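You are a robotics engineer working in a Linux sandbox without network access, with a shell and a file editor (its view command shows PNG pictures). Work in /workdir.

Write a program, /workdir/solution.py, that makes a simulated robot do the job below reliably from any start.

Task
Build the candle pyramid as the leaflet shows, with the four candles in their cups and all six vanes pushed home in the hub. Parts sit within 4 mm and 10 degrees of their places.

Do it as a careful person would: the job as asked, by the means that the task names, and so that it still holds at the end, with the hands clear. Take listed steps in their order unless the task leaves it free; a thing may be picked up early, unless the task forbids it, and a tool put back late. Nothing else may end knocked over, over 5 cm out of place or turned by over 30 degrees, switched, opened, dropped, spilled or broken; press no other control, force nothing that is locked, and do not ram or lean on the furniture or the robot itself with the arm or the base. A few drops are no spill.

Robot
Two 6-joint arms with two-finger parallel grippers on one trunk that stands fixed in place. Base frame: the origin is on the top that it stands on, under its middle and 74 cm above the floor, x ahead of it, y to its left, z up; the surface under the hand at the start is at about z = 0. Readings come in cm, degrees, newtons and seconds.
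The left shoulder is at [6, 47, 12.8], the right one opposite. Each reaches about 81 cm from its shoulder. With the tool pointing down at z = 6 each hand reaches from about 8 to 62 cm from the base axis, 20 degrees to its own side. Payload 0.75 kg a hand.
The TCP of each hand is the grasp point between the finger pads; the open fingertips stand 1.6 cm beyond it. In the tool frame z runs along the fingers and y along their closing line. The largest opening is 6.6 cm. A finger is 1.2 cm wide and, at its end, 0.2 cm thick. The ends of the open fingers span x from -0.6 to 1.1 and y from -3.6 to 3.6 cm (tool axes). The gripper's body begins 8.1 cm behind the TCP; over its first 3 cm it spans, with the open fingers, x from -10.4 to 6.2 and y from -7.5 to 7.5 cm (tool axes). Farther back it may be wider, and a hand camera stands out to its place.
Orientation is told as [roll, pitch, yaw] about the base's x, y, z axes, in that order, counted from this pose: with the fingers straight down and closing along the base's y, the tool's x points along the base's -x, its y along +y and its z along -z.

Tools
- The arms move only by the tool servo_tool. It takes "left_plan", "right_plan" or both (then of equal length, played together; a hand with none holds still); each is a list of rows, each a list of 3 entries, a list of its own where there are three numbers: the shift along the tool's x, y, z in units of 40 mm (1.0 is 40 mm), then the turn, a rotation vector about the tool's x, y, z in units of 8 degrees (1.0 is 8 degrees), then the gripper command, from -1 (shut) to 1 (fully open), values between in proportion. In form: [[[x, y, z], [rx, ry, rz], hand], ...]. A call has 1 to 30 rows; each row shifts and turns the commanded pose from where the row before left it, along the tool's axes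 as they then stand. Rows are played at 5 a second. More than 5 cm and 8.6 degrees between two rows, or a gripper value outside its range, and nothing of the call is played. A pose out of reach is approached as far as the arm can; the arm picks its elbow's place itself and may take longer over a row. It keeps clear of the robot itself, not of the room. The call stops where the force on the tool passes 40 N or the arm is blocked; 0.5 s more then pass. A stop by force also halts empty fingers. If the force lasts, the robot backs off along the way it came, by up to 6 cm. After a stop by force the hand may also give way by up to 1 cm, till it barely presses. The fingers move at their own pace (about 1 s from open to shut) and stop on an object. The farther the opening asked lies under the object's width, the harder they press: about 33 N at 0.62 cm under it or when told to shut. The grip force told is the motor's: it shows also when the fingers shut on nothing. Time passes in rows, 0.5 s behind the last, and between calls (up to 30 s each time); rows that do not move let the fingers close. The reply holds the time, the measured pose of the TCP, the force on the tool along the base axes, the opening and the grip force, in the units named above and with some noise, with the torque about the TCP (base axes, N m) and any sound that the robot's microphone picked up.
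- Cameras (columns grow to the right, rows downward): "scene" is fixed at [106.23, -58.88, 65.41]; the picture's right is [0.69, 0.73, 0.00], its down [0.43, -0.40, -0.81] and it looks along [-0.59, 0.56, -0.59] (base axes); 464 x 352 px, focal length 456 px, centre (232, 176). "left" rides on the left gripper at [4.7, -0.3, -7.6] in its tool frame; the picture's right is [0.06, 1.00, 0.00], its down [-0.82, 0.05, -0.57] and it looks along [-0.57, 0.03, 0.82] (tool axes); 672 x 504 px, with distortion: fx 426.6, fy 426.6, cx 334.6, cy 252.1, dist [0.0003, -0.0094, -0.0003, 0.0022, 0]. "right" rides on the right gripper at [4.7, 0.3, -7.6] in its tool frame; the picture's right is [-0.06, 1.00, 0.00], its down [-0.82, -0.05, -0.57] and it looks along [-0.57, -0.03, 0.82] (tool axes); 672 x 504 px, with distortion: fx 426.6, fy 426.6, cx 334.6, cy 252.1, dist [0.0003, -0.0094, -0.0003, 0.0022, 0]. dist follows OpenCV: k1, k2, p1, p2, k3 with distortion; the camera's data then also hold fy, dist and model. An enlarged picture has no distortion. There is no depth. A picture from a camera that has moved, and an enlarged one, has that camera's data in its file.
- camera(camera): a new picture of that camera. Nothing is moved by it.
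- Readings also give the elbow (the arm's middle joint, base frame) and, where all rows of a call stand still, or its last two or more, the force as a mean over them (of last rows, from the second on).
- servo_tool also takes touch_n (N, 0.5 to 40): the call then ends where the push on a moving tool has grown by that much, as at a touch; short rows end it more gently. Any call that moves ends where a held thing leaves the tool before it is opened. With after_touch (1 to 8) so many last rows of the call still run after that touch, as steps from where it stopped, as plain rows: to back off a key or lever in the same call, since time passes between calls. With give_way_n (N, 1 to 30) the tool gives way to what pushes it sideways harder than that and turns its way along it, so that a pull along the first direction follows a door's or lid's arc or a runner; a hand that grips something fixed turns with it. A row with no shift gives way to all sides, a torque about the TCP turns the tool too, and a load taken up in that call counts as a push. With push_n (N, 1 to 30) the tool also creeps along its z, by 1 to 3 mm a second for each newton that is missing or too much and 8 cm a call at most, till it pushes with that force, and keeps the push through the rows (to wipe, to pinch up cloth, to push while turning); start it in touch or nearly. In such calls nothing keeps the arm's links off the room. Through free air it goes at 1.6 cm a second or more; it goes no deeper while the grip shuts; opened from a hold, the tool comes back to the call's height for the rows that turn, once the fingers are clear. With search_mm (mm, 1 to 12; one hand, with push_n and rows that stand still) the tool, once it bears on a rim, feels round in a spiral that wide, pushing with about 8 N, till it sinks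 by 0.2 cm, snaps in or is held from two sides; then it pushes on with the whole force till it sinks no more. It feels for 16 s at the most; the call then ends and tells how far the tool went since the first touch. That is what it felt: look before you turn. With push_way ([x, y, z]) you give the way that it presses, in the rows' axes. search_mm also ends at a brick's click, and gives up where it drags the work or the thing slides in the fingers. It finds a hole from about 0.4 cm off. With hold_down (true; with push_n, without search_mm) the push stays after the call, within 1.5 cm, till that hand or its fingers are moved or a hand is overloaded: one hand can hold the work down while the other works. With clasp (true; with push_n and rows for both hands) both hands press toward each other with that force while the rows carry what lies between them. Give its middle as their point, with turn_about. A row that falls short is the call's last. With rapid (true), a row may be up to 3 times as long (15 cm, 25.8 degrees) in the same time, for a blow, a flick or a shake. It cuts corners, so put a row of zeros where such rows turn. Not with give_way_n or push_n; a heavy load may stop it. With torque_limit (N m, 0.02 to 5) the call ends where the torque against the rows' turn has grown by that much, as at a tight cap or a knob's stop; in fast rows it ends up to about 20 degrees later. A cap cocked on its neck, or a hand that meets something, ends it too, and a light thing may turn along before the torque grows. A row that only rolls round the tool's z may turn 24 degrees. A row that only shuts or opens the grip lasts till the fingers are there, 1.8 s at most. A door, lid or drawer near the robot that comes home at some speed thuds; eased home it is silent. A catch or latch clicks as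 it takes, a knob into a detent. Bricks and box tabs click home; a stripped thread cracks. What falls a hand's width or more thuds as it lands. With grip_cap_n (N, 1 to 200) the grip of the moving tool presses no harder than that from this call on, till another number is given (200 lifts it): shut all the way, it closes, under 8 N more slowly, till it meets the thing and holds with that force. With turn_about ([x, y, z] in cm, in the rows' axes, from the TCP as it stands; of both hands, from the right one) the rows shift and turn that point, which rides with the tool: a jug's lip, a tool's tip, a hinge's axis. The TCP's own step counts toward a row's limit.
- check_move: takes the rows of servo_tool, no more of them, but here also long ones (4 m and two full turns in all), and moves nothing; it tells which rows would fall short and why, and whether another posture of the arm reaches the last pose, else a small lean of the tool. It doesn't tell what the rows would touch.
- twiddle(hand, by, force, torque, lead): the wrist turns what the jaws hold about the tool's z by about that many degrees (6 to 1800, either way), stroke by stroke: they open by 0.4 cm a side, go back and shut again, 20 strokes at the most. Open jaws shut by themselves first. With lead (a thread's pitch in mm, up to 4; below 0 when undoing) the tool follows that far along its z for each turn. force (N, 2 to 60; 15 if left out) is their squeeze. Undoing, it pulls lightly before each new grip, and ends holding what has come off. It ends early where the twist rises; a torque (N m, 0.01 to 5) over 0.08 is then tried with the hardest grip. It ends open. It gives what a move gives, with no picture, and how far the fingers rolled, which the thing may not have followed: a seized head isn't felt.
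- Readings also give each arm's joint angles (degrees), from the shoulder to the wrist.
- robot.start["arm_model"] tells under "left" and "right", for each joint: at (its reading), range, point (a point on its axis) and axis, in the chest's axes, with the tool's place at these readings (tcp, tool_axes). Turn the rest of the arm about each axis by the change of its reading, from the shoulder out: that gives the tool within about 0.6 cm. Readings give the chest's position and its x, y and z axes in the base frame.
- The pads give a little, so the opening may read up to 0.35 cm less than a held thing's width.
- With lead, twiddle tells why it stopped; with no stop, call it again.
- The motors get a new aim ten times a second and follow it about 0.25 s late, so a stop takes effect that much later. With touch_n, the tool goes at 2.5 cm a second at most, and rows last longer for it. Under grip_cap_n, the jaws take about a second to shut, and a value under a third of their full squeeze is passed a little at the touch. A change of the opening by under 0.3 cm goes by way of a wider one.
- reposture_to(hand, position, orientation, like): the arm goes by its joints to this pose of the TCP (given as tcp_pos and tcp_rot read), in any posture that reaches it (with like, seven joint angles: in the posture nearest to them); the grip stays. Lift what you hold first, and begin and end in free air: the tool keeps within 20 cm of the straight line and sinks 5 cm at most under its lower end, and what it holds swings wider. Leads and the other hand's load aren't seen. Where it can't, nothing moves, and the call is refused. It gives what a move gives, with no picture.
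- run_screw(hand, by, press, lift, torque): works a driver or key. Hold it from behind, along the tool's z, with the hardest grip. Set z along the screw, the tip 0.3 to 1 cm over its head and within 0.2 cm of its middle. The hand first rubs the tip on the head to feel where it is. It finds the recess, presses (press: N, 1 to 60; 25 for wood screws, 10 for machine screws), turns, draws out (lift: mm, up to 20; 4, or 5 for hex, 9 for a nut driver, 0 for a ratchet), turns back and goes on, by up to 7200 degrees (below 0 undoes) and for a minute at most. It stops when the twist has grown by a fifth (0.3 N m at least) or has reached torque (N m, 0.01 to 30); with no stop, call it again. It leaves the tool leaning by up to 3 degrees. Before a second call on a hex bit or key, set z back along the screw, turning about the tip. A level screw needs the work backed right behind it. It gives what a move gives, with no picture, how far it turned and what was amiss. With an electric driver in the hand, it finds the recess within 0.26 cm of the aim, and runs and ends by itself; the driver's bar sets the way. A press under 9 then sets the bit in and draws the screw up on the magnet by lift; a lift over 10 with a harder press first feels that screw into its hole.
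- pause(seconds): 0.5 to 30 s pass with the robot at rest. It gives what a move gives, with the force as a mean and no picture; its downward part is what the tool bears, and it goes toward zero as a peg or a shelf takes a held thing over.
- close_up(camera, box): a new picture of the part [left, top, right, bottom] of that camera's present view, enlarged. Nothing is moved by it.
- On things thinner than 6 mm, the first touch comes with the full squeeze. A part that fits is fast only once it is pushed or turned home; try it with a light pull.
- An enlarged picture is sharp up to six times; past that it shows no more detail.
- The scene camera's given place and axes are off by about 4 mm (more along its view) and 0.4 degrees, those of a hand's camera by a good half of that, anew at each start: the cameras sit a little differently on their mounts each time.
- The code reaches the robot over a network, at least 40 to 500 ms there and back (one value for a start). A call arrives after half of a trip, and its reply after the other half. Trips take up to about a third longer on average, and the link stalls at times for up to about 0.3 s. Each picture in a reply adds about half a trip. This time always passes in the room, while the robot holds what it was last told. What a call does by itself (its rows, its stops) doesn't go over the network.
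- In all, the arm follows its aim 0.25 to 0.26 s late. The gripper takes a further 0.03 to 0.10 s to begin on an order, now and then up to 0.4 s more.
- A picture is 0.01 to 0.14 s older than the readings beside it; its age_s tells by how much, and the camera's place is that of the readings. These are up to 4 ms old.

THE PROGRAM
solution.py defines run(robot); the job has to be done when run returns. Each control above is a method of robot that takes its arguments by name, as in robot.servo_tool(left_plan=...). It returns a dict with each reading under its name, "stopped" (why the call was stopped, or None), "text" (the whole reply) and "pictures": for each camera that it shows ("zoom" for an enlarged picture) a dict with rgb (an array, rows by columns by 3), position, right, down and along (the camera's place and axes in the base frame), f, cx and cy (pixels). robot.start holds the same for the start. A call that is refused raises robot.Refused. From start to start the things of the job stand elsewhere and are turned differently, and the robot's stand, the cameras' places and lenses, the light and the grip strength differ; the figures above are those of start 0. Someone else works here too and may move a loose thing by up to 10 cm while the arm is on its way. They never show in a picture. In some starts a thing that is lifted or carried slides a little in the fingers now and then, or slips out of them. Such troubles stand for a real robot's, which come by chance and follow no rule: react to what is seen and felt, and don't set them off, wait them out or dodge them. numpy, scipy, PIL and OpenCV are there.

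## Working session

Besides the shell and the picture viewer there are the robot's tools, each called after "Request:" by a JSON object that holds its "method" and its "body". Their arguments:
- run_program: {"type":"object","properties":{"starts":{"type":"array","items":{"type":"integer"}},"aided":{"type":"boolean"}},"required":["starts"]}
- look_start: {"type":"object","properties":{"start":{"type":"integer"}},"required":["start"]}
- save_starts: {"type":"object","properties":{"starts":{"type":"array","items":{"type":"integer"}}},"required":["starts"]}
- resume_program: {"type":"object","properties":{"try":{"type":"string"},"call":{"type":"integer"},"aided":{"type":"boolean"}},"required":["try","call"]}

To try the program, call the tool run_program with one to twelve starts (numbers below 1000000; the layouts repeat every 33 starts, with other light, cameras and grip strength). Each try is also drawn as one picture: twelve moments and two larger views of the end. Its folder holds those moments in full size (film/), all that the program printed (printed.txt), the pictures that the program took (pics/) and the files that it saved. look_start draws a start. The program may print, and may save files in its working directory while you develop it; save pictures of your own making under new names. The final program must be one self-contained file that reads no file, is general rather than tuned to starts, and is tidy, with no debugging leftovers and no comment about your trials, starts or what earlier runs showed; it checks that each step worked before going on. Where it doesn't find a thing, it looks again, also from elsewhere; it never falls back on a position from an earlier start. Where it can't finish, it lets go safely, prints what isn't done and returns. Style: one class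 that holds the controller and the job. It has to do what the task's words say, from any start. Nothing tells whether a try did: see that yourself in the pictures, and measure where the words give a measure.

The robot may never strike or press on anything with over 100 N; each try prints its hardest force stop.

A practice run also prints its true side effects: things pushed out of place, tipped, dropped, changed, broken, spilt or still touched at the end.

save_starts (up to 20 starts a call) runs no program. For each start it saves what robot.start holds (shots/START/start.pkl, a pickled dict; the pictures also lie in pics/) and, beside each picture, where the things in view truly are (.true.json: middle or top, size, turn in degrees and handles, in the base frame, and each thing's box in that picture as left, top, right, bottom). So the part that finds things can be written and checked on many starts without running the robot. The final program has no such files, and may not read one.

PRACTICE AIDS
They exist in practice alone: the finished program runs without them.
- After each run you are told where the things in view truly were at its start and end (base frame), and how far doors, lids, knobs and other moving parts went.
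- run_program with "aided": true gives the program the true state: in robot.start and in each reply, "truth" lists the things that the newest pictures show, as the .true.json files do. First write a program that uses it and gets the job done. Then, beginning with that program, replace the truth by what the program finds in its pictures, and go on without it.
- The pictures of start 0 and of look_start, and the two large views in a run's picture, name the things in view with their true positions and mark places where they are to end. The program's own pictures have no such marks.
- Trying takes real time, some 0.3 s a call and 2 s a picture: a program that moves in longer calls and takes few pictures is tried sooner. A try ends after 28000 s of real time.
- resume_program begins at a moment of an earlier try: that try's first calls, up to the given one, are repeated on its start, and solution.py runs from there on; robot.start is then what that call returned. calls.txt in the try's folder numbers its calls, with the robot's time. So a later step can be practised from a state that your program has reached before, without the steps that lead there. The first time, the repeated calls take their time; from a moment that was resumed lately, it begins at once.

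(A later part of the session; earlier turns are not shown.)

Request:
{"method": "run_program", "body": {"starts": [102,134,99,133,70,140,79,83,152,158,195,95], "aided": true}}

```text
start 102: the program ran to its end; ended at 970 s after 673 calls; force stops 0; side effects: none; picture: runs/036_start102/film.png
truly, at the start (base frame, cm): pyramid foot middle [48.1, -6.3, 2.9], turned 10.0 degrees; tree turntable middle [64.9, -29.3, 3.8], turned -116.0 degrees; turned post middle [52.5, -36.8, 2.2], turned 75.0 degrees; turned post middle [57.5, -36.9, 2.2], turned 75.0 degrees; pyramid yoke middle [66.1, 0.4, 2.0], turned -118.0 degrees; brass shaft middle [46.6, -32.2, 2.6], turned 179.0 degrees; small beeswax candle middle [39.4, -41.2, 4.3], turned 89.0 degrees; small beeswax candle middle [39.5, -36.4, 4.3], turned 89.0 degrees; small beeswax candle middle [39.6, -31.6, 4.3], turned 89.0 degrees; small beeswax candle middle [39.6, -26.8, 4.3], turned 89.0 degrees; vane hub middle [33.0, -31.6, 3.0], turned 94.0 degrees; pyramid vane middle [44.3, 8.3, 2.1], turned 89.0 degrees; pyramid vane middle [44.4, 14.5, 2.1], turned 89.0 degrees; pyramid vane middle [44.4, 20.7, 2.1], turned 89.0 degrees; pyramid vane middle [44.5, 26.9, 2.1], turned 89.0 degrees; pyramid vane middle [58.4, 14.3, 2.1], turned 89.0 degrees
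truly, at the end (base frame, cm): pyramid foot middle [47.9, -6.4, 2.9], turned 11.0 degrees; tree turntable middle [47.9, -6.4, 5.4], turned -168.0 degrees; turned post middle [54.0, -5.1, 10.0], turned 100.0 degrees; turned post middle [41.9, -7.6, 10.0], turned 101.0 degrees; pyramid yoke middle [48.0, -6.4, 16.1], turned -169.0 degrees; brass shaft middle [48.0, -6.4, 11.5], turned 101.0 degrees; small beeswax candle middle [44.3, -11.9, 5.9], turned -32.0 degrees; small beeswax candle middle [51.6, -0.9, 5.9], turned -177.0 degrees; small beeswax candle middle [42.4, -2.7, 5.9], turned 179.0 degrees; small beeswax candle middle [53.5, -10.0, 5.9], turned 160.0 degrees; vane hub middle [48.1, -6.4, 20.6], turned -77.0 degrees; pyramid vane middle [43.7, -10.5, 21.3], turned 133.0 degrees; pyramid vane middle [53.9, -8.3, 21.2], turned -108.0 degrees; pyramid vane middle [46.8, -0.5, 21.3], turned 13.0 degrees; pyramid vane middle [42.4, -4.7, 21.4], turned 76.0 degrees; pyramid vane middle [49.4, -12.3, 21.2], turned -167.0 degrees
The pyramid is built.

start 134: the program ran to its end; ended at 1235 s after 822 calls; force stops 0; side effects: none; picture: runs/036_start134/film.png
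truly, at the start (base frame, cm): pyramid foot middle [50.5, 7.4, 2.9], turned 175.0 degrees; tree turntable middle [66.0, -12.1, 3.8], turned 108.0 degrees; turned post middle [59.0, -25.5, 2.2], turned 16.0 degrees; turned post middle [64.0, -25.4, 2.2], turned 16.0 degrees; pyramid yoke middle [67.3, 6.1, 2.0], turned 90.0 degrees; brass shaft middle [53.0, -21.0, 2.6], turned -180.0 degrees; small beeswax candle middle [46.0, -30.0, 4.3], turned 90.0 degrees; small beeswax candle middle [46.0, -25.2, 4.3], turned 90.0 degrees; small beeswax candle middle [46.0, -20.4, 4.3], turned 90.0 degrees; small beeswax candle middle [45.9, -15.6, 4.3], turned 90.0 degrees; vane hub middle [37.5, -29.3, 2.4], turned -81.0 degrees; pyramid vane middle [50.0, 19.5, 2.1], turned 90.0 degrees; pyramid vane middle [50.0, 25.7, 2.1], turned 90.0 degrees; pyramid vane middle [49.9, 31.9, 2.1], turned 90.0 degrees; pyramid vane middle [49.9, 38.1, 2.1], turned 90.0 degrees; pyramid vane middle [64.0, 25.8, 2.1], turned 90.0 degrees
truly, at the end (base frame, cm): pyramid foot middle [50.5, 7.4, 2.9], turned 175.0 degrees; tree turntable middle [50.6, 7.4, 5.4], turned 173.0 degrees; turned post middle [56.7, 6.9, 10.0], turned 76.0 degrees; turned post middle [44.4, 7.9, 10.0], turned 81.0 degrees; pyramid yoke middle [50.6, 7.5, 16.1], turned 175.0 degrees; brass shaft middle [50.6, 7.5, 11.5], turned 87.0 degrees; small beeswax candle middle [46.3, 12.4, 5.9], turned 5.0 degrees; small beeswax candle middle [45.5, 3.2, 5.9], turned 112.0 degrees; small beeswax candle middle [55.6, 11.6, 5.9], turned 115.0 degrees; small beeswax candle middle [54.8, 2.4, 5.9], turned 25.0 degrees; vane hub middle [50.7, 7.6, 20.6], turned -81.0 degrees; pyramid vane middle [56.3, 5.4, 21.2], turned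 -111.0 degrees; pyramid vane middle [51.6, 1.6, 21.3], turned -171.0 degrees; pyramid vane middle [49.8, 13.6, 21.2], turned 9.0 degrees; pyramid vane middle [46.1, 3.8, 21.4], turned 131.0 degrees; pyramid vane middle [55.5, 11.3, 21.1], turned -52.0 degrees
The pyramid is built.

start 99: the program ran to its end; ended at 1692 s after 819 calls; force stops 0; side effects: none; picture: runs/036_start99/film.png
truly, at the start (base frame, cm): pyramid foot middle [48.0, -2.0, 2.9], turned 90.0 degrees; tree turntable middle [62.0, -19.8, 3.8], turned 80.0 degrees; turned post middle [53.2, -33.5, 2.2], turned 29.0 degrees; turned post middle [58.2, -33.4, 2.2], turned 29.0 degrees; pyramid yoke middle [64.5, 5.7, 2.0], turned 121.0 degrees; brass shaft middle [47.2, -29.0, 2.6], turned -180.0 degrees; small beeswax candle middle [40.3, -38.1, 4.3], turned 90.0 degrees; small beeswax candle middle [40.2, -33.3, 4.3], turned 90.0 degrees; small beeswax candle middle [40.2, -28.5, 4.3], turned 90.0 degrees; small beeswax candle middle [40.2, -23.7, 4.3], turned 90.0 degrees; vane hub middle [40.6, -16.6, 4.4], turned 90.0 degrees; pyramid vane middle [44.1, 11.5, 2.1], turned 90.0 degrees; pyramid vane middle [44.1, 17.7, 2.1], turned 90.0 degrees; pyramid vane middle [44.0, 23.9, 2.1], turned 90.0 degrees; pyramid vane middle [44.0, 30.1, 2.1], turned 90.0 degrees; pyramid vane middle [58.1, 17.8, 2.1], turned 90.0 degrees
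truly, at the end (base frame, cm): pyramid foot middle [48.0, -2.0, 2.9], turned 90.0 degrees; tree turntable middle [48.0, -2.0, 5.4], turned 92.0 degrees; turned post middle [48.1, -8.2, 10.0], turned 90.0 degrees; turned post middle [48.0, 4.2, 10.0], turned 90.0 degrees; pyramid yoke middle [48.1, -1.9, 16.1], turned 90.0 degrees; brass shaft middle [48.1, -1.9, 11.5], turned -10.0 degrees; small beeswax candle middle [43.4, -6.7, 5.9], turned -109.0 degrees; small beeswax candle middle [52.7, 2.6, 5.9], turned -116.0 degrees; small beeswax candle middle [52.7, -6.7, 5.9], turned 60.0 degrees; small beeswax candle middle [43.4, 2.6, 5.9], turned -156.0 degrees; vane hub middle [48.2, -1.8, 20.6], turned -113.0 degrees; pyramid vane middle [51.7, -6.7, 21.2], turned -144.0 degrees; pyramid vane middle [45.7, -7.3, 21.3], turned 157.0 degrees; pyramid vane middle [50.7, 3.7, 21.2], turned -24.0 degrees; pyramid vane middle [42.2, -2.4, 21.4], turned 97.0 degrees; pyramid vane middle [54.2, -1.2, 21.1], turned -84.0 degrees
The pyramid is built.

start 133: the program ran to its end; ended at 1361 s after 930 calls; force stops 0; side effects: none; picture: runs/036_start133/film.png
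truly, at the start (base frame, cm): pyramid foot middle [51.7, 5.3, 2.9], turned 6.0 degrees; tree turntable middle [59.1, -11.5, 3.8], turned 90.0 degrees; turned post middle [53.6, -27.0, 2.2], turned 78.0 degrees; turned post middle [58.6, -27.0, 2.2], turned 78.0 degrees; pyramid yoke middle [70.5, -15.4, 1.2], turned -88.0 degrees; brass shaft middle [47.6, -22.5, 2.6], turned 180.0 degrees; small beeswax candle middle [40.6, -31.4, 4.3], turned 90.0 degrees; small beeswax candle middle [40.6, -26.6, 4.3], turned 90.0 degrees; small beeswax candle middle [40.6, -21.8, 4.3], turned 90.0 degrees; small beeswax candle middle [40.6, -17.0, 4.3], turned 90.0 degrees; vane hub middle [31.7, -28.3, 3.0], turned -61.0 degrees; pyramid vane middle [45.0, 18.1, 2.1], turned 90.0 degrees; pyramid vane middle [45.0, 24.3, 2.1], turned 90.0 degrees; pyramid vane middle [45.0, 30.5, 2.1], turned 90.0 degrees; pyramid vane middle [45.0, 36.7, 2.1], turned 90.0 degrees; pyramid vane middle [59.0, 24.2, 2.1], turned 90.0 degrees
truly, at the end (base frame, cm): pyramid foot middle [51.7, 5.3, 2.9], turned 5.0 degrees; tree turntable middle [51.7, 5.3, 5.4], turned 4.0 degrees; turned post middle [57.9, 5.9, 10.0], turned 14.0 degrees; turned post middle [45.5, 4.8, 10.0], turned 94.0 degrees; pyramid yoke middle [51.8, 5.4, 16.1], turned -174.0 degrees; brass shaft middle [51.8, 5.4, 11.5], turned 63.0 degrees; small beeswax candle middle [47.5, 0.3, 5.9], turned 9.0 degrees; small beeswax candle middle [46.6, 9.5, 5.9], turned 145.0 degrees; small beeswax candle middle [56.7, 1.1, 5.9], turned -136.0 degrees; small beeswax candle middle [55.9, 10.4, 5.9], turned 135.0 degrees; vane hub middle [51.9, 5.6, 20.6], turned -23.0 degrees; pyramid vane middle [57.5, 3.1, 21.2], turned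 -114.0 degrees; pyramid vane middle [56.7, 9.2, 21.1], turned -54.0 degrees; pyramid vane middle [51.2, 11.6, 21.1], turned 6.0 degrees; pyramid vane middle [47.0, 2.0, 21.4], turned 128.0 degrees; pyramid vane middle [52.6, -0.4, 21.4], turned -172.0 degrees
The pyramid is built.

start 70: the program ran to its end; ended at 1322 s after 944 calls; force stops 0; side effects: none; picture: runs/036_start70/film.png
truly, at the start (base frame, cm): pyramid foot middle [45.0, -0.4, 2.9], turned 106.0 degrees; tree turntable middle [66.3, -13.5, 3.8], turned 73.0 degrees; turned post middle [54.0, -26.5, 2.2], turned 28.0 degrees; turned post middle [59.0, -26.5, 2.2], turned 28.0 degrees; pyramid yoke middle [65.7, 9.4, 2.0], turned -126.0 degrees; brass shaft middle [48.0, -22.0, 2.6], turned 180.0 degrees; small beeswax candle middle [41.0, -31.0, 4.3], turned 90.0 degrees; small beeswax candle middle [41.0, -26.2, 4.3], turned 90.0 degrees; small beeswax candle middle [41.0, -21.4, 4.3], turned 90.0 degrees; small beeswax candle middle [41.0, -16.6, 4.3], turned 90.0 degrees; vane hub middle [33.3, -27.1, 3.0], turned 14.0 degrees; pyramid vane middle [45.2, 18.5, 2.1], turned 90.0 degrees; pyramid vane middle [45.2, 24.7, 2.1], turned 90.0 degrees; pyramid vane middle [45.2, 30.9, 2.1], turned 90.0 degrees; pyramid vane middle [45.2, 37.1, 2.1], turned 90.0 degrees; pyramid vane middle [59.2, 24.7, 2.1], turned 90.0 degrees
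truly, at the end (base frame, cm): pyramid foot middle [45.0, -0.4, 2.9], turned 106.0 degrees; tree turntable middle [45.0, -0.4, 5.4], turned 105.0 degrees; turned post middle [43.3, 5.6, 10.0], turned 104.0 degrees; turned post middle [46.8, -6.3, 10.0], turned 106.0 degrees; pyramid yoke middle [45.1, -0.4, 16.1], turned -74.0 degrees; brass shaft middle [45.0, -0.4, 11.5], turned -21.0 degrees; small beeswax candle middle [41.8, -6.2, 5.9], turned -130.0 degrees; small beeswax candle middle [48.2, 5.4, 5.9], turned -2.0 degrees; small beeswax candle middle [39.3, 2.8, 5.9], turned 60.0 degrees; small beeswax candle middle [50.8, -3.6, 5.9], turned -101.0 degrees; vane hub middle [45.0, -0.4, 20.6], turned -122.0 degrees; pyramid vane middle [47.8, -5.7, 21.2], turned -152.0 degrees; pyramid vane middle [51.1, -0.6, 21.2], turned -92.0 degrees; pyramid vane middle [42.3, 5.0, 21.2], turned 28.0 degrees; pyramid vane middle [39.0, -0.1, 21.3], turned 88.0 degrees; pyramid vane middle [41.8, -5.4, 21.3], turned 148.0 degrees
The pyramid is built.

start 140: the program ran to its end; ended at 1080 s after 682 calls; force stops 0; side effects: none; picture: runs/036_start140/film.png
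truly, at the start (base frame, cm): pyramid foot middle [44.1, -7.7, 2.9], turned 90.0 degrees; tree turntable middle [58.8, -17.7, 3.8], turned 89.0 degrees; turned post middle [53.0, -33.1, 2.2], turned 24.0 degrees; turned post middle [58.0, -33.2, 2.2], turned 24.0 degrees; pyramid yoke middle [65.8, -3.9, 2.0], turned 79.0 degrees; brass shaft middle [47.1, -28.5, 2.6], turned 179.0 degrees; small beeswax candle middle [39.9, -37.4, 4.3], turned 89.0 degrees; small beeswax candle middle [40.0, -32.6, 4.3], turned 89.0 degrees; small beeswax candle middle [40.1, -27.8, 4.3], turned 89.0 degrees; small beeswax candle middle [40.2, -23.0, 4.3], turned 89.0 degrees; vane hub middle [70.1, -27.1, 2.9], turned 98.0 degrees; pyramid vane middle [45.1, 12.0, 2.1], turned 89.0 degrees; pyramid vane middle [45.2, 18.2, 2.1], turned 89.0 degrees; pyramid vane middle [45.3, 24.4, 2.1], turned 89.0 degrees; pyramid vane middle [45.4, 30.6, 2.1], turned 89.0 degrees; pyramid vane middle [59.2, 18.0, 2.1], turned 89.0 degrees
truly, at the end (base frame, cm): pyramid foot middle [44.1, -7.7, 2.9], turned 90.0 degrees; tree turntable middle [44.1, -7.7, 5.4], turned 93.0 degrees; turned post middle [44.1, -1.5, 10.0], turned 90.0 degrees; turned post middle [44.1, -13.9, 10.0], turned 89.0 degrees; pyramid yoke middle [44.1, -7.7, 16.1], turned 90.0 degrees; brass shaft middle [44.1, -7.7, 11.5], turned -9.0 degrees; small beeswax candle middle [48.8, -3.1, 5.9], turned 144.0 degrees; small beeswax candle middle [39.5, -12.4, 5.9], turned -130.0 degrees; small beeswax candle middle [48.8, -12.4, 5.9], turned -89.0 degrees; small beeswax candle middle [39.4, -3.1, 5.9], turned 71.0 degrees; vane hub middle [44.2, -7.7, 20.6], turned -78.0 degrees; pyramid vane middle [39.6, -11.6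, 21.3], turned 132.0 degrees; pyramid vane middle [49.9, -9.6, 21.2], turned -109.0 degrees; pyramid vane middle [43.0, -1.7, 21.2], turned 11.0 degrees; pyramid vane middle [38.5, -5.8, 21.3], turned 73.0 degrees; pyramid vane middle [45.3, -13.6, 21.3], turned -168.0 degrees
The pyramid is built.

start 79: the program ran to its end; ended at 1170 s after 764 calls; force stops 0; side effects: none; picture: runs/036_start79/film.png
truly, at the start (base frame, cm): pyramid foot middle [49.0, -0.3, 2.9], turned 92.0 degrees; tree turntable middle [67.4, -22.3, 3.8], turned -108.0 degrees; turned post middle [55.0, -31.7, 2.2], turned 31.0 degrees; turned post middle [60.0, -31.5, 2.2], turned 31.0 degrees; pyramid yoke middle [61.0, 6.5, 2.0], turned -85.0 degrees; brass shaft middle [48.9, -27.3, 2.6], turned -178.0 degrees; small beeswax candle middle [42.2, -36.6, 4.3], turned 92.0 degrees; small beeswax candle middle [42.0, -31.8, 4.3], turned 92.0 degrees; small beeswax candle middle [41.9, -27.0, 4.3], turned 92.0 degrees; small beeswax candle middle [41.7, -22.2, 4.3], turned 92.0 degrees; vane hub middle [36.6, -31.0, 4.4], turned -172.0 degrees; pyramid vane middle [44.8, 13.0, 2.1], turned 92.0 degrees; pyramid vane middle [44.6, 19.2, 2.1], turned 92.0 degrees; pyramid vane middle [44.4, 25.4, 2.1], turned 92.0 degrees; pyramid vane middle [44.2, 31.6, 2.1], turned 92.0 degrees; pyramid vane middle [58.6, 19.7, 2.1], turned 92.0 degrees
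truly, at the end (base frame, cm): pyramid foot middle [49.0, -0.3, 2.9], turned 92.0 degrees; tree turntable middle [49.1, -0.3, 5.4], turned -89.0 degrees; turned post middle [49.3, -6.5, 10.0], turned 93.0 degrees; turned post middle [48.9, 5.9, 10.0], turned 91.0 degrees; pyramid yoke middle [49.1, -0.3, 16.1], turned -88.0 degrees; brass shaft middle [49.1, -0.3, 11.5], turned 32.0 degrees; small beeswax candle middle [53.6, 4.5, 5.9], turned 153.0 degrees; small beeswax candle middle [44.5, -5.1, 5.9], turned -154.0 degrees; small beeswax candle middle [53.8, -4.8, 5.9], turned -95.0 degrees; small beeswax candle middle [44.3, 4.2, 5.9], turned -165.0 degrees; vane hub middle [49.3, -0.2, 20.6], turned -126.0 degrees; pyramid vane middle [51.7, -5.7, 21.2], turned -156.0 degrees; pyramid vane middle [55.3, -0.9, 21.1], turned -97.0 degrees; pyramid vane middle [52.9, 4.6, 21.1], turned -37.0 degrees; pyramid vane middle [43.3, 0.5, 21.4], turned 86.0 degrees; pyramid vane middle [45.7, -5.0, 21.4], turned 144.0 degrees
The pyramid is built.

start 83: the program ran to its end; ended at 1302 s after 700 calls; force stops 0; side effects: none; picture: runs/036_start83/film.png
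truly, at the start (base frame, cm): pyramid foot middle [48.5, 4.0, 2.9], turned 88.0 degrees; tree turntable middle [67.1, -13.1, 3.8], turned 65.0 degrees; turned post middle [52.7, -27.7, 2.2], turned 30.0 degrees; turned post middle [57.7, -27.8, 2.2], turned 30.0 degrees; pyramid yoke middle [64.8, 1.1, 2.0], turned -59.0 degrees; brass shaft middle [46.8, -23.0, 2.6], turned 178.0 degrees; small beeswax candle middle [39.5, -31.8, 4.3], turned 88.0 degrees; small beeswax candle middle [39.7, -27.0, 4.3], turned 88.0 degrees; small beeswax candle middle [39.8, -22.2, 4.3], turned 88.0 degrees; small beeswax candle middle [39.9, -17.4, 4.3], turned 88.0 degrees; vane hub middle [34.8, -22.5, 4.4], turned -179.0 degrees; pyramid vane middle [45.1, 17.6, 2.1], turned 88.0 degrees; pyramid vane middle [45.2, 23.8, 2.1], turned 88.0 degrees; pyramid vane middle [45.4, 29.9, 2.1], turned 88.0 degrees; pyramid vane middle [45.6, 36.1, 2.1], turned 88.0 degrees; pyramid vane middle [59.2, 23.4, 2.1], turned 88.0 degrees
truly, at the end (base frame, cm): pyramid foot middle [48.5, 4.0, 2.9], turned 88.0 degrees; tree turntable middle [48.6, 4.0, 5.4], turned 87.0 degrees; turned post middle [48.8, 10.1, 10.0], turned 88.0 degrees; turned post middle [48.5, -2.2, 10.0], turned 88.0 degrees; pyramid yoke middle [48.8, 3.9, 16.1], turned -92.0 degrees; brass shaft middle [48.7, 3.9, 11.5], turned 48.0 degrees; small beeswax candle middle [53.1, -0.8, 5.9], turned 49.0 degrees; small beeswax candle middle [43.8, -0.5, 5.9], turned -173.0 degrees; small beeswax candle middle [53.4, 8.5, 5.9], turned 87.0 degrees; small beeswax candle middle [44.0, 8.8, 5.9], turned -176.0 degrees; vane hub middle [49.0, 3.8, 20.6], turned 176.0 degrees; pyramid vane middle [52.5, 8.7, 21.2],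 turned -35.0 degrees; pyramid vane middle [55.1, 3.3, 21.0], turned -96.0 degrees; pyramid vane middle [45.9, -1.3, 21.5], turned 153.0 degrees; pyramid vane middle [43.1, 4.2, 21.5], turned 89.0 degrees; pyramid vane middle [46.5, 9.3, 21.4], turned 26.0 degrees
The pyramid is built.

start 152: the program ran to its end; ended at 1579 s after 859 calls; force stops 0; side effects: none; picture: runs/036_start152/film.png
truly, at the start (base frame, cm): pyramid foot middle [49.2, -8.4, 2.9], turned 76.0 degrees; tree turntable middle [66.6, -20.7, 3.8], turned 108.0 degrees; turned post middle [57.9, -34.1, 2.2], turned 22.0 degrees; turned post middle [62.9, -34.2, 2.2], turned 22.0 degrees; pyramid yoke middle [67.2, -2.8, 2.0], turned 89.0 degrees; brass shaft middle [52.1, -29.4, 2.6], turned 179.0 degrees; small beeswax candle middle [44.8, -38.3, 4.3], turned 89.0 degrees; small beeswax candle middle [44.9, -33.5, 4.3], turned 89.0 degrees; small beeswax candle middle [45.1, -28.7, 4.3], turned 89.0 degrees; small beeswax candle middle [45.2, -23.9, 4.3], turned 89.0 degrees; vane hub middle [38.3, -32.8, 3.0], turned -106.0 degrees; pyramid vane middle [50.3, 11.1, 2.1], turned 89.0 degrees; pyramid vane middle [50.4, 17.3, 2.1], turned 89.0 degrees; pyramid vane middle [50.6, 23.5, 2.1], turned 89.0 degrees; pyramid vane middle [50.7, 29.7, 2.1], turned 89.0 degrees; pyramid vane middle [64.4, 17.0, 2.1], turned 89.0 degrees
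truly, at the end (base frame, cm): pyramid foot middle [49.1, -8.4, 2.9], turned 84.0 degrees; tree turntable middle [49.1, -8.4, 5.4], turned 83.0 degrees; turned post middle [49.8, -2.2, 10.0], turned 83.0 degrees; turned post middle [48.4, -14.6, 10.0], turned 83.0 degrees; pyramid yoke middle [49.1, -8.5, 16.1], turned 84.0 degrees; brass shaft middle [49.0, -8.4, 11.5], turned 57.0 degrees; small beeswax candle middle [54.2, -4.3, 5.9], turned 142.0 degrees; small beeswax candle middle [44.0, -12.5, 5.9], turned 46.0 degrees; small beeswax candle middle [53.2, -13.5, 5.9], turned -115.0 degrees; small beeswax candle middle [45.0, -3.2, 5.9], turned 46.0 degrees; vane hub middle [49.0, -8.5, 20.6], turned 153.0 degrees; pyramid vane middle [48.8, -2.5, 21.3], turned 3.0 degrees; pyramid vane middle [54.4, -11.3, 21.2], turned -117.0 degrees; pyramid vane middle [43.9, -11.7, 21.2], turned 123.0 degrees; pyramid vane middle [43.7, -5.7, 21.3], turned 63.0 degrees; pyramid vane middle [54.1, -5.3, 21.3], turned -57.0 degrees
The pyramid is built.

start 158: the program ran to its end; ended at 1048 s after 671 calls; force stops 0; side effects: none; picture: runs/036_start158/film.png
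truly, at the start (base frame, cm): pyramid foot middle [42.8, 6.0, 2.9], turned -2.0 degrees; tree turntable middle [34.8, -31.4, 3.5], turned -177.0 degrees; turned post middle [54.4, -25.1, 2.2], turned 16.0 degrees; turned post middle [59.4, -25.1, 2.2], turned 16.0 degrees; pyramid yoke middle [62.3, 6.5, 2.0], turned 91.0 degrees; brass shaft middle [48.4, -20.8, 2.6], turned -179.0 degrees; small beeswax candle middle [41.5, -29.9, 4.3], turned 91.0 degrees; small beeswax candle middle [41.4, -25.1, 4.3], turned 91.0 degrees; small beeswax candle middle [41.4, -20.3, 4.3], turned 91.0 degrees; small beeswax candle middle [41.3, -15.5, 4.3], turned 91.0 degrees; vane hub middle [61.0, -8.1, 4.4], turned -111.0 degrees; pyramid vane middle [44.8, 19.7, 2.1], turned 91.0 degrees; pyramid vane middle [44.7, 25.9, 2.1], turned 91.0 degrees; pyramid vane middle [44.6, 32.1, 2.1], turned 91.0 degrees; pyramid vane middle [44.4, 38.3, 2.1], turned 91.0 degrees; pyramid vane middle [58.7, 26.1, 2.1], turned 91.0 degrees
truly, at the end (base frame, cm): pyramid foot middle [42.9, 6.0, 2.9], turned -2.0 degrees; tree turntable middle [42.9, 6.0, 5.4], turned -2.0 degrees; turned post middle [36.7, 6.3, 10.0], turned 88.0 degrees; turned post middle [49.1, 5.8, 10.0], turned 88.0 degrees; pyramid yoke middle [42.9, 5.9, 16.1], turned 178.0 degrees; brass shaft middle [42.9, 6.0, 11.5], turned 41.0 degrees; small beeswax candle middle [38.4, 10.8, 5.9], turned 98.0 degrees; small beeswax candle middle [38.0, 1.6, 5.9], turned 159.0 degrees; small beeswax candle middle [47.3, 1.2, 5.9], turned 127.0 degrees; small beeswax candle middle [47.7, 10.5, 5.9], turned 42.0 degrees; vane hub middle [43.1, 5.8, 20.6], turned -150.0 degrees; pyramid vane middle [48.4, 8.7, 21.2], turned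 -61.0 degrees; pyramid vane middle [48.3, 2.8, 21.2], turned -118.0 degrees; pyramid vane middle [43.1, -0.2, 21.2], turned -178.0 degrees; pyramid vane middle [37.9, 8.8, 21.4], turned 62.0 degrees; pyramid vane middle [43.2, 11.8, 21.3], turned 0.0 degrees
The pyramid is built.

start 195: the program ran to its end; ended at 1276 s after 804 calls; force stops 1, the hardest at 40 N; side effects: none; picture: runs/036_start195/film.png
truly, at the start (base frame, cm): pyramid foot middle [48.4, 5.1, 2.9], turned 90.0 degrees; tree turntable middle [62.4, -10.8, 3.8], turned -164.0 degrees; turned post middle [53.3, -26.4, 2.2], turned 39.0 degrees; turned post middle [58.3, -26.4, 2.2], turned 39.0 degrees; pyramid yoke middle [69.1, 7.6, 1.5], turned 95.0 degrees; brass shaft middle [47.4, -21.9, 2.6], turned 180.0 degrees; small beeswax candle middle [40.3, -30.9, 4.3], turned 90.0 degrees; small beeswax candle middle [40.3, -26.1, 4.3], turned 90.0 degrees; small beeswax candle middle [40.3, -21.3, 4.3], turned 90.0 degrees; small beeswax candle middle [40.3, -16.5, 4.3], turned 90.0 degrees; vane hub middle [31.8, -30.4, 3.0], turned -101.0 degrees; pyramid vane middle [44.7, 18.6, 2.1], turned 90.0 degrees; pyramid vane middle [44.7, 24.8, 2.1], turned 90.0 degrees; pyramid vane middle [44.7, 31.0, 2.1], turned 90.0 degrees; pyramid vane middle [44.8, 37.2, 2.1], turned 90.0 degrees; pyramid vane middle [58.7, 24.8, 2.1], turned 90.0 degrees
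truly, at the end (base frame, cm): pyramid foot middle [48.4, 5.1, 2.9], turned 90.0 degrees; tree turntable middle [48.4, 5.1, 5.4], turned -90.0 degrees; turned post middle [48.4, 11.3, 10.0], turned 90.0 degrees; turned post middle [48.4, -1.1, 10.0], turned 90.0 degrees; pyramid yoke middle [48.5, 5.1, 16.1], turned 90.0 degrees; brass shaft middle [48.5, 5.1, 11.5], turned 3.0 degrees; small beeswax candle middle [43.8, 0.4, 5.9], turned -63.0 degrees; small beeswax candle middle [53.1, 0.5, 5.9], turned -107.0 degrees; small beeswax candle middle [43.8, 9.8, 5.9], turned -162.0 degrees; small beeswax candle middle [53.0, 9.7, 5.9], turned 86.0 degrees; vane hub middle [48.6, 5.2, 20.6], turned -16.0 degrees; pyramid vane middle [49.9, -0.6, 21.3], turned -166.0 degrees; pyramid vane middle [53.0, 9.3, 21.2], turned -47.0 degrees; pyramid vane middle [47.2, 11.1, 21.2], turned 14.0 degrees; pyramid vane middle [42.8, 7.0, 21.3], turned 74.0 degrees; pyramid vane middle [44.2, 1.1, 21.4], turned 136.0 degrees
The pyramid is built.

start 95: the program ran to its end; ended at 592 s after 433 calls; force stops 0; side effects: pyr hub is still touched; picture: runs/036_start95/film.png
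truly, at the start (base frame, cm): pyramid foot middle [48.1, 5.9, 2.9], turned 89.0 degrees; tree turntable middle [61.7, -12.8, 3.8], turned -7.0 degrees; turned post middle [52.8, -25.6, 2.2], turned 43.0 degrees; turned post middle [57.8, -25.7, 2.2], turned 43.0 degrees; pyramid yoke middle [61.6, 5.8, 2.0], turned 89.0 degrees; brass shaft middle [46.9, -21.1, 2.6], turned 179.0 degrees; small beeswax candle middle [39.8, -30.0, 4.3], turned 89.0 degrees; small beeswax candle middle [39.8, -25.2, 4.3], turned 89.0 degrees; small beeswax candle middle [39.9, -20.4, 4.3], turned 89.0 degrees; small beeswax candle middle [39.9, -15.6, 4.3], turned 89.0 degrees; vane hub middle [46.6, -38.3, 3.0], turned -120.0 degrees; pyramid vane middle [44.5, 19.5, 2.1], turned 89.0 degrees; pyramid vane middle [44.5, 25.7, 2.1], turned 89.0 degrees; pyramid vane middle [44.6, 31.9, 2.1], turned 89.0 degrees; pyramid vane middle [44.7, 38.1, 2.1], turned 89.0 degrees; pyramid vane middle [58.5, 25.5, 2.1], turned 89.0 degrees
truly, at the end (base frame, cm): pyramid foot middle [48.2, 5.9, 2.9], turned 89.0 degrees; tree turntable middle [48.2, 6.0, 5.4], turned 89.0 degrees; turned post middle [48.3, 12.1, 10.0], turned 89.0 degrees; turned post middle [48.1, -0.2, 10.0], turned 89.0 degrees; pyramid yoke middle [48.1, 5.9, 16.1], turned 89.0 degrees; brass shaft middle [48.2, 5.9, 11.5], turned 100.0 degrees; small beeswax candle middle [43.5, 1.4, 5.9], turned -77.0 degrees; small beeswax candle middle [52.8, 1.2, 5.9], turned -109.0 degrees; small beeswax candle middle [53.0, 10.5, 5.9], turned 68.0 degrees; small beeswax candle middle [43.6, 10.7, 5.9], turned -27.0 degrees; vane hub middle [26.5, -36.6, 27.0], turned 143.0 degrees; pyramid vane middle [44.5, 19.5, 2.1],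 turned 89.0 degrees; pyramid vane middle [44.5, 25.7, 2.1], turned 89.0 degrees; pyramid vane middle [44.6, 31.9, 2.1], turned 89.0 degrees; pyramid vane middle [44.7, 38.1, 2.1], turned 89.0 degrees; pyramid vane middle [58.5, 25.5, 2.1], turned 89.0 degrees
The right hand is not clear: there is no place to put the hub down.
Not done: hub, vane, vane, vane, vane, vane, vane. Last trouble: there is no place to put the hub down.
```

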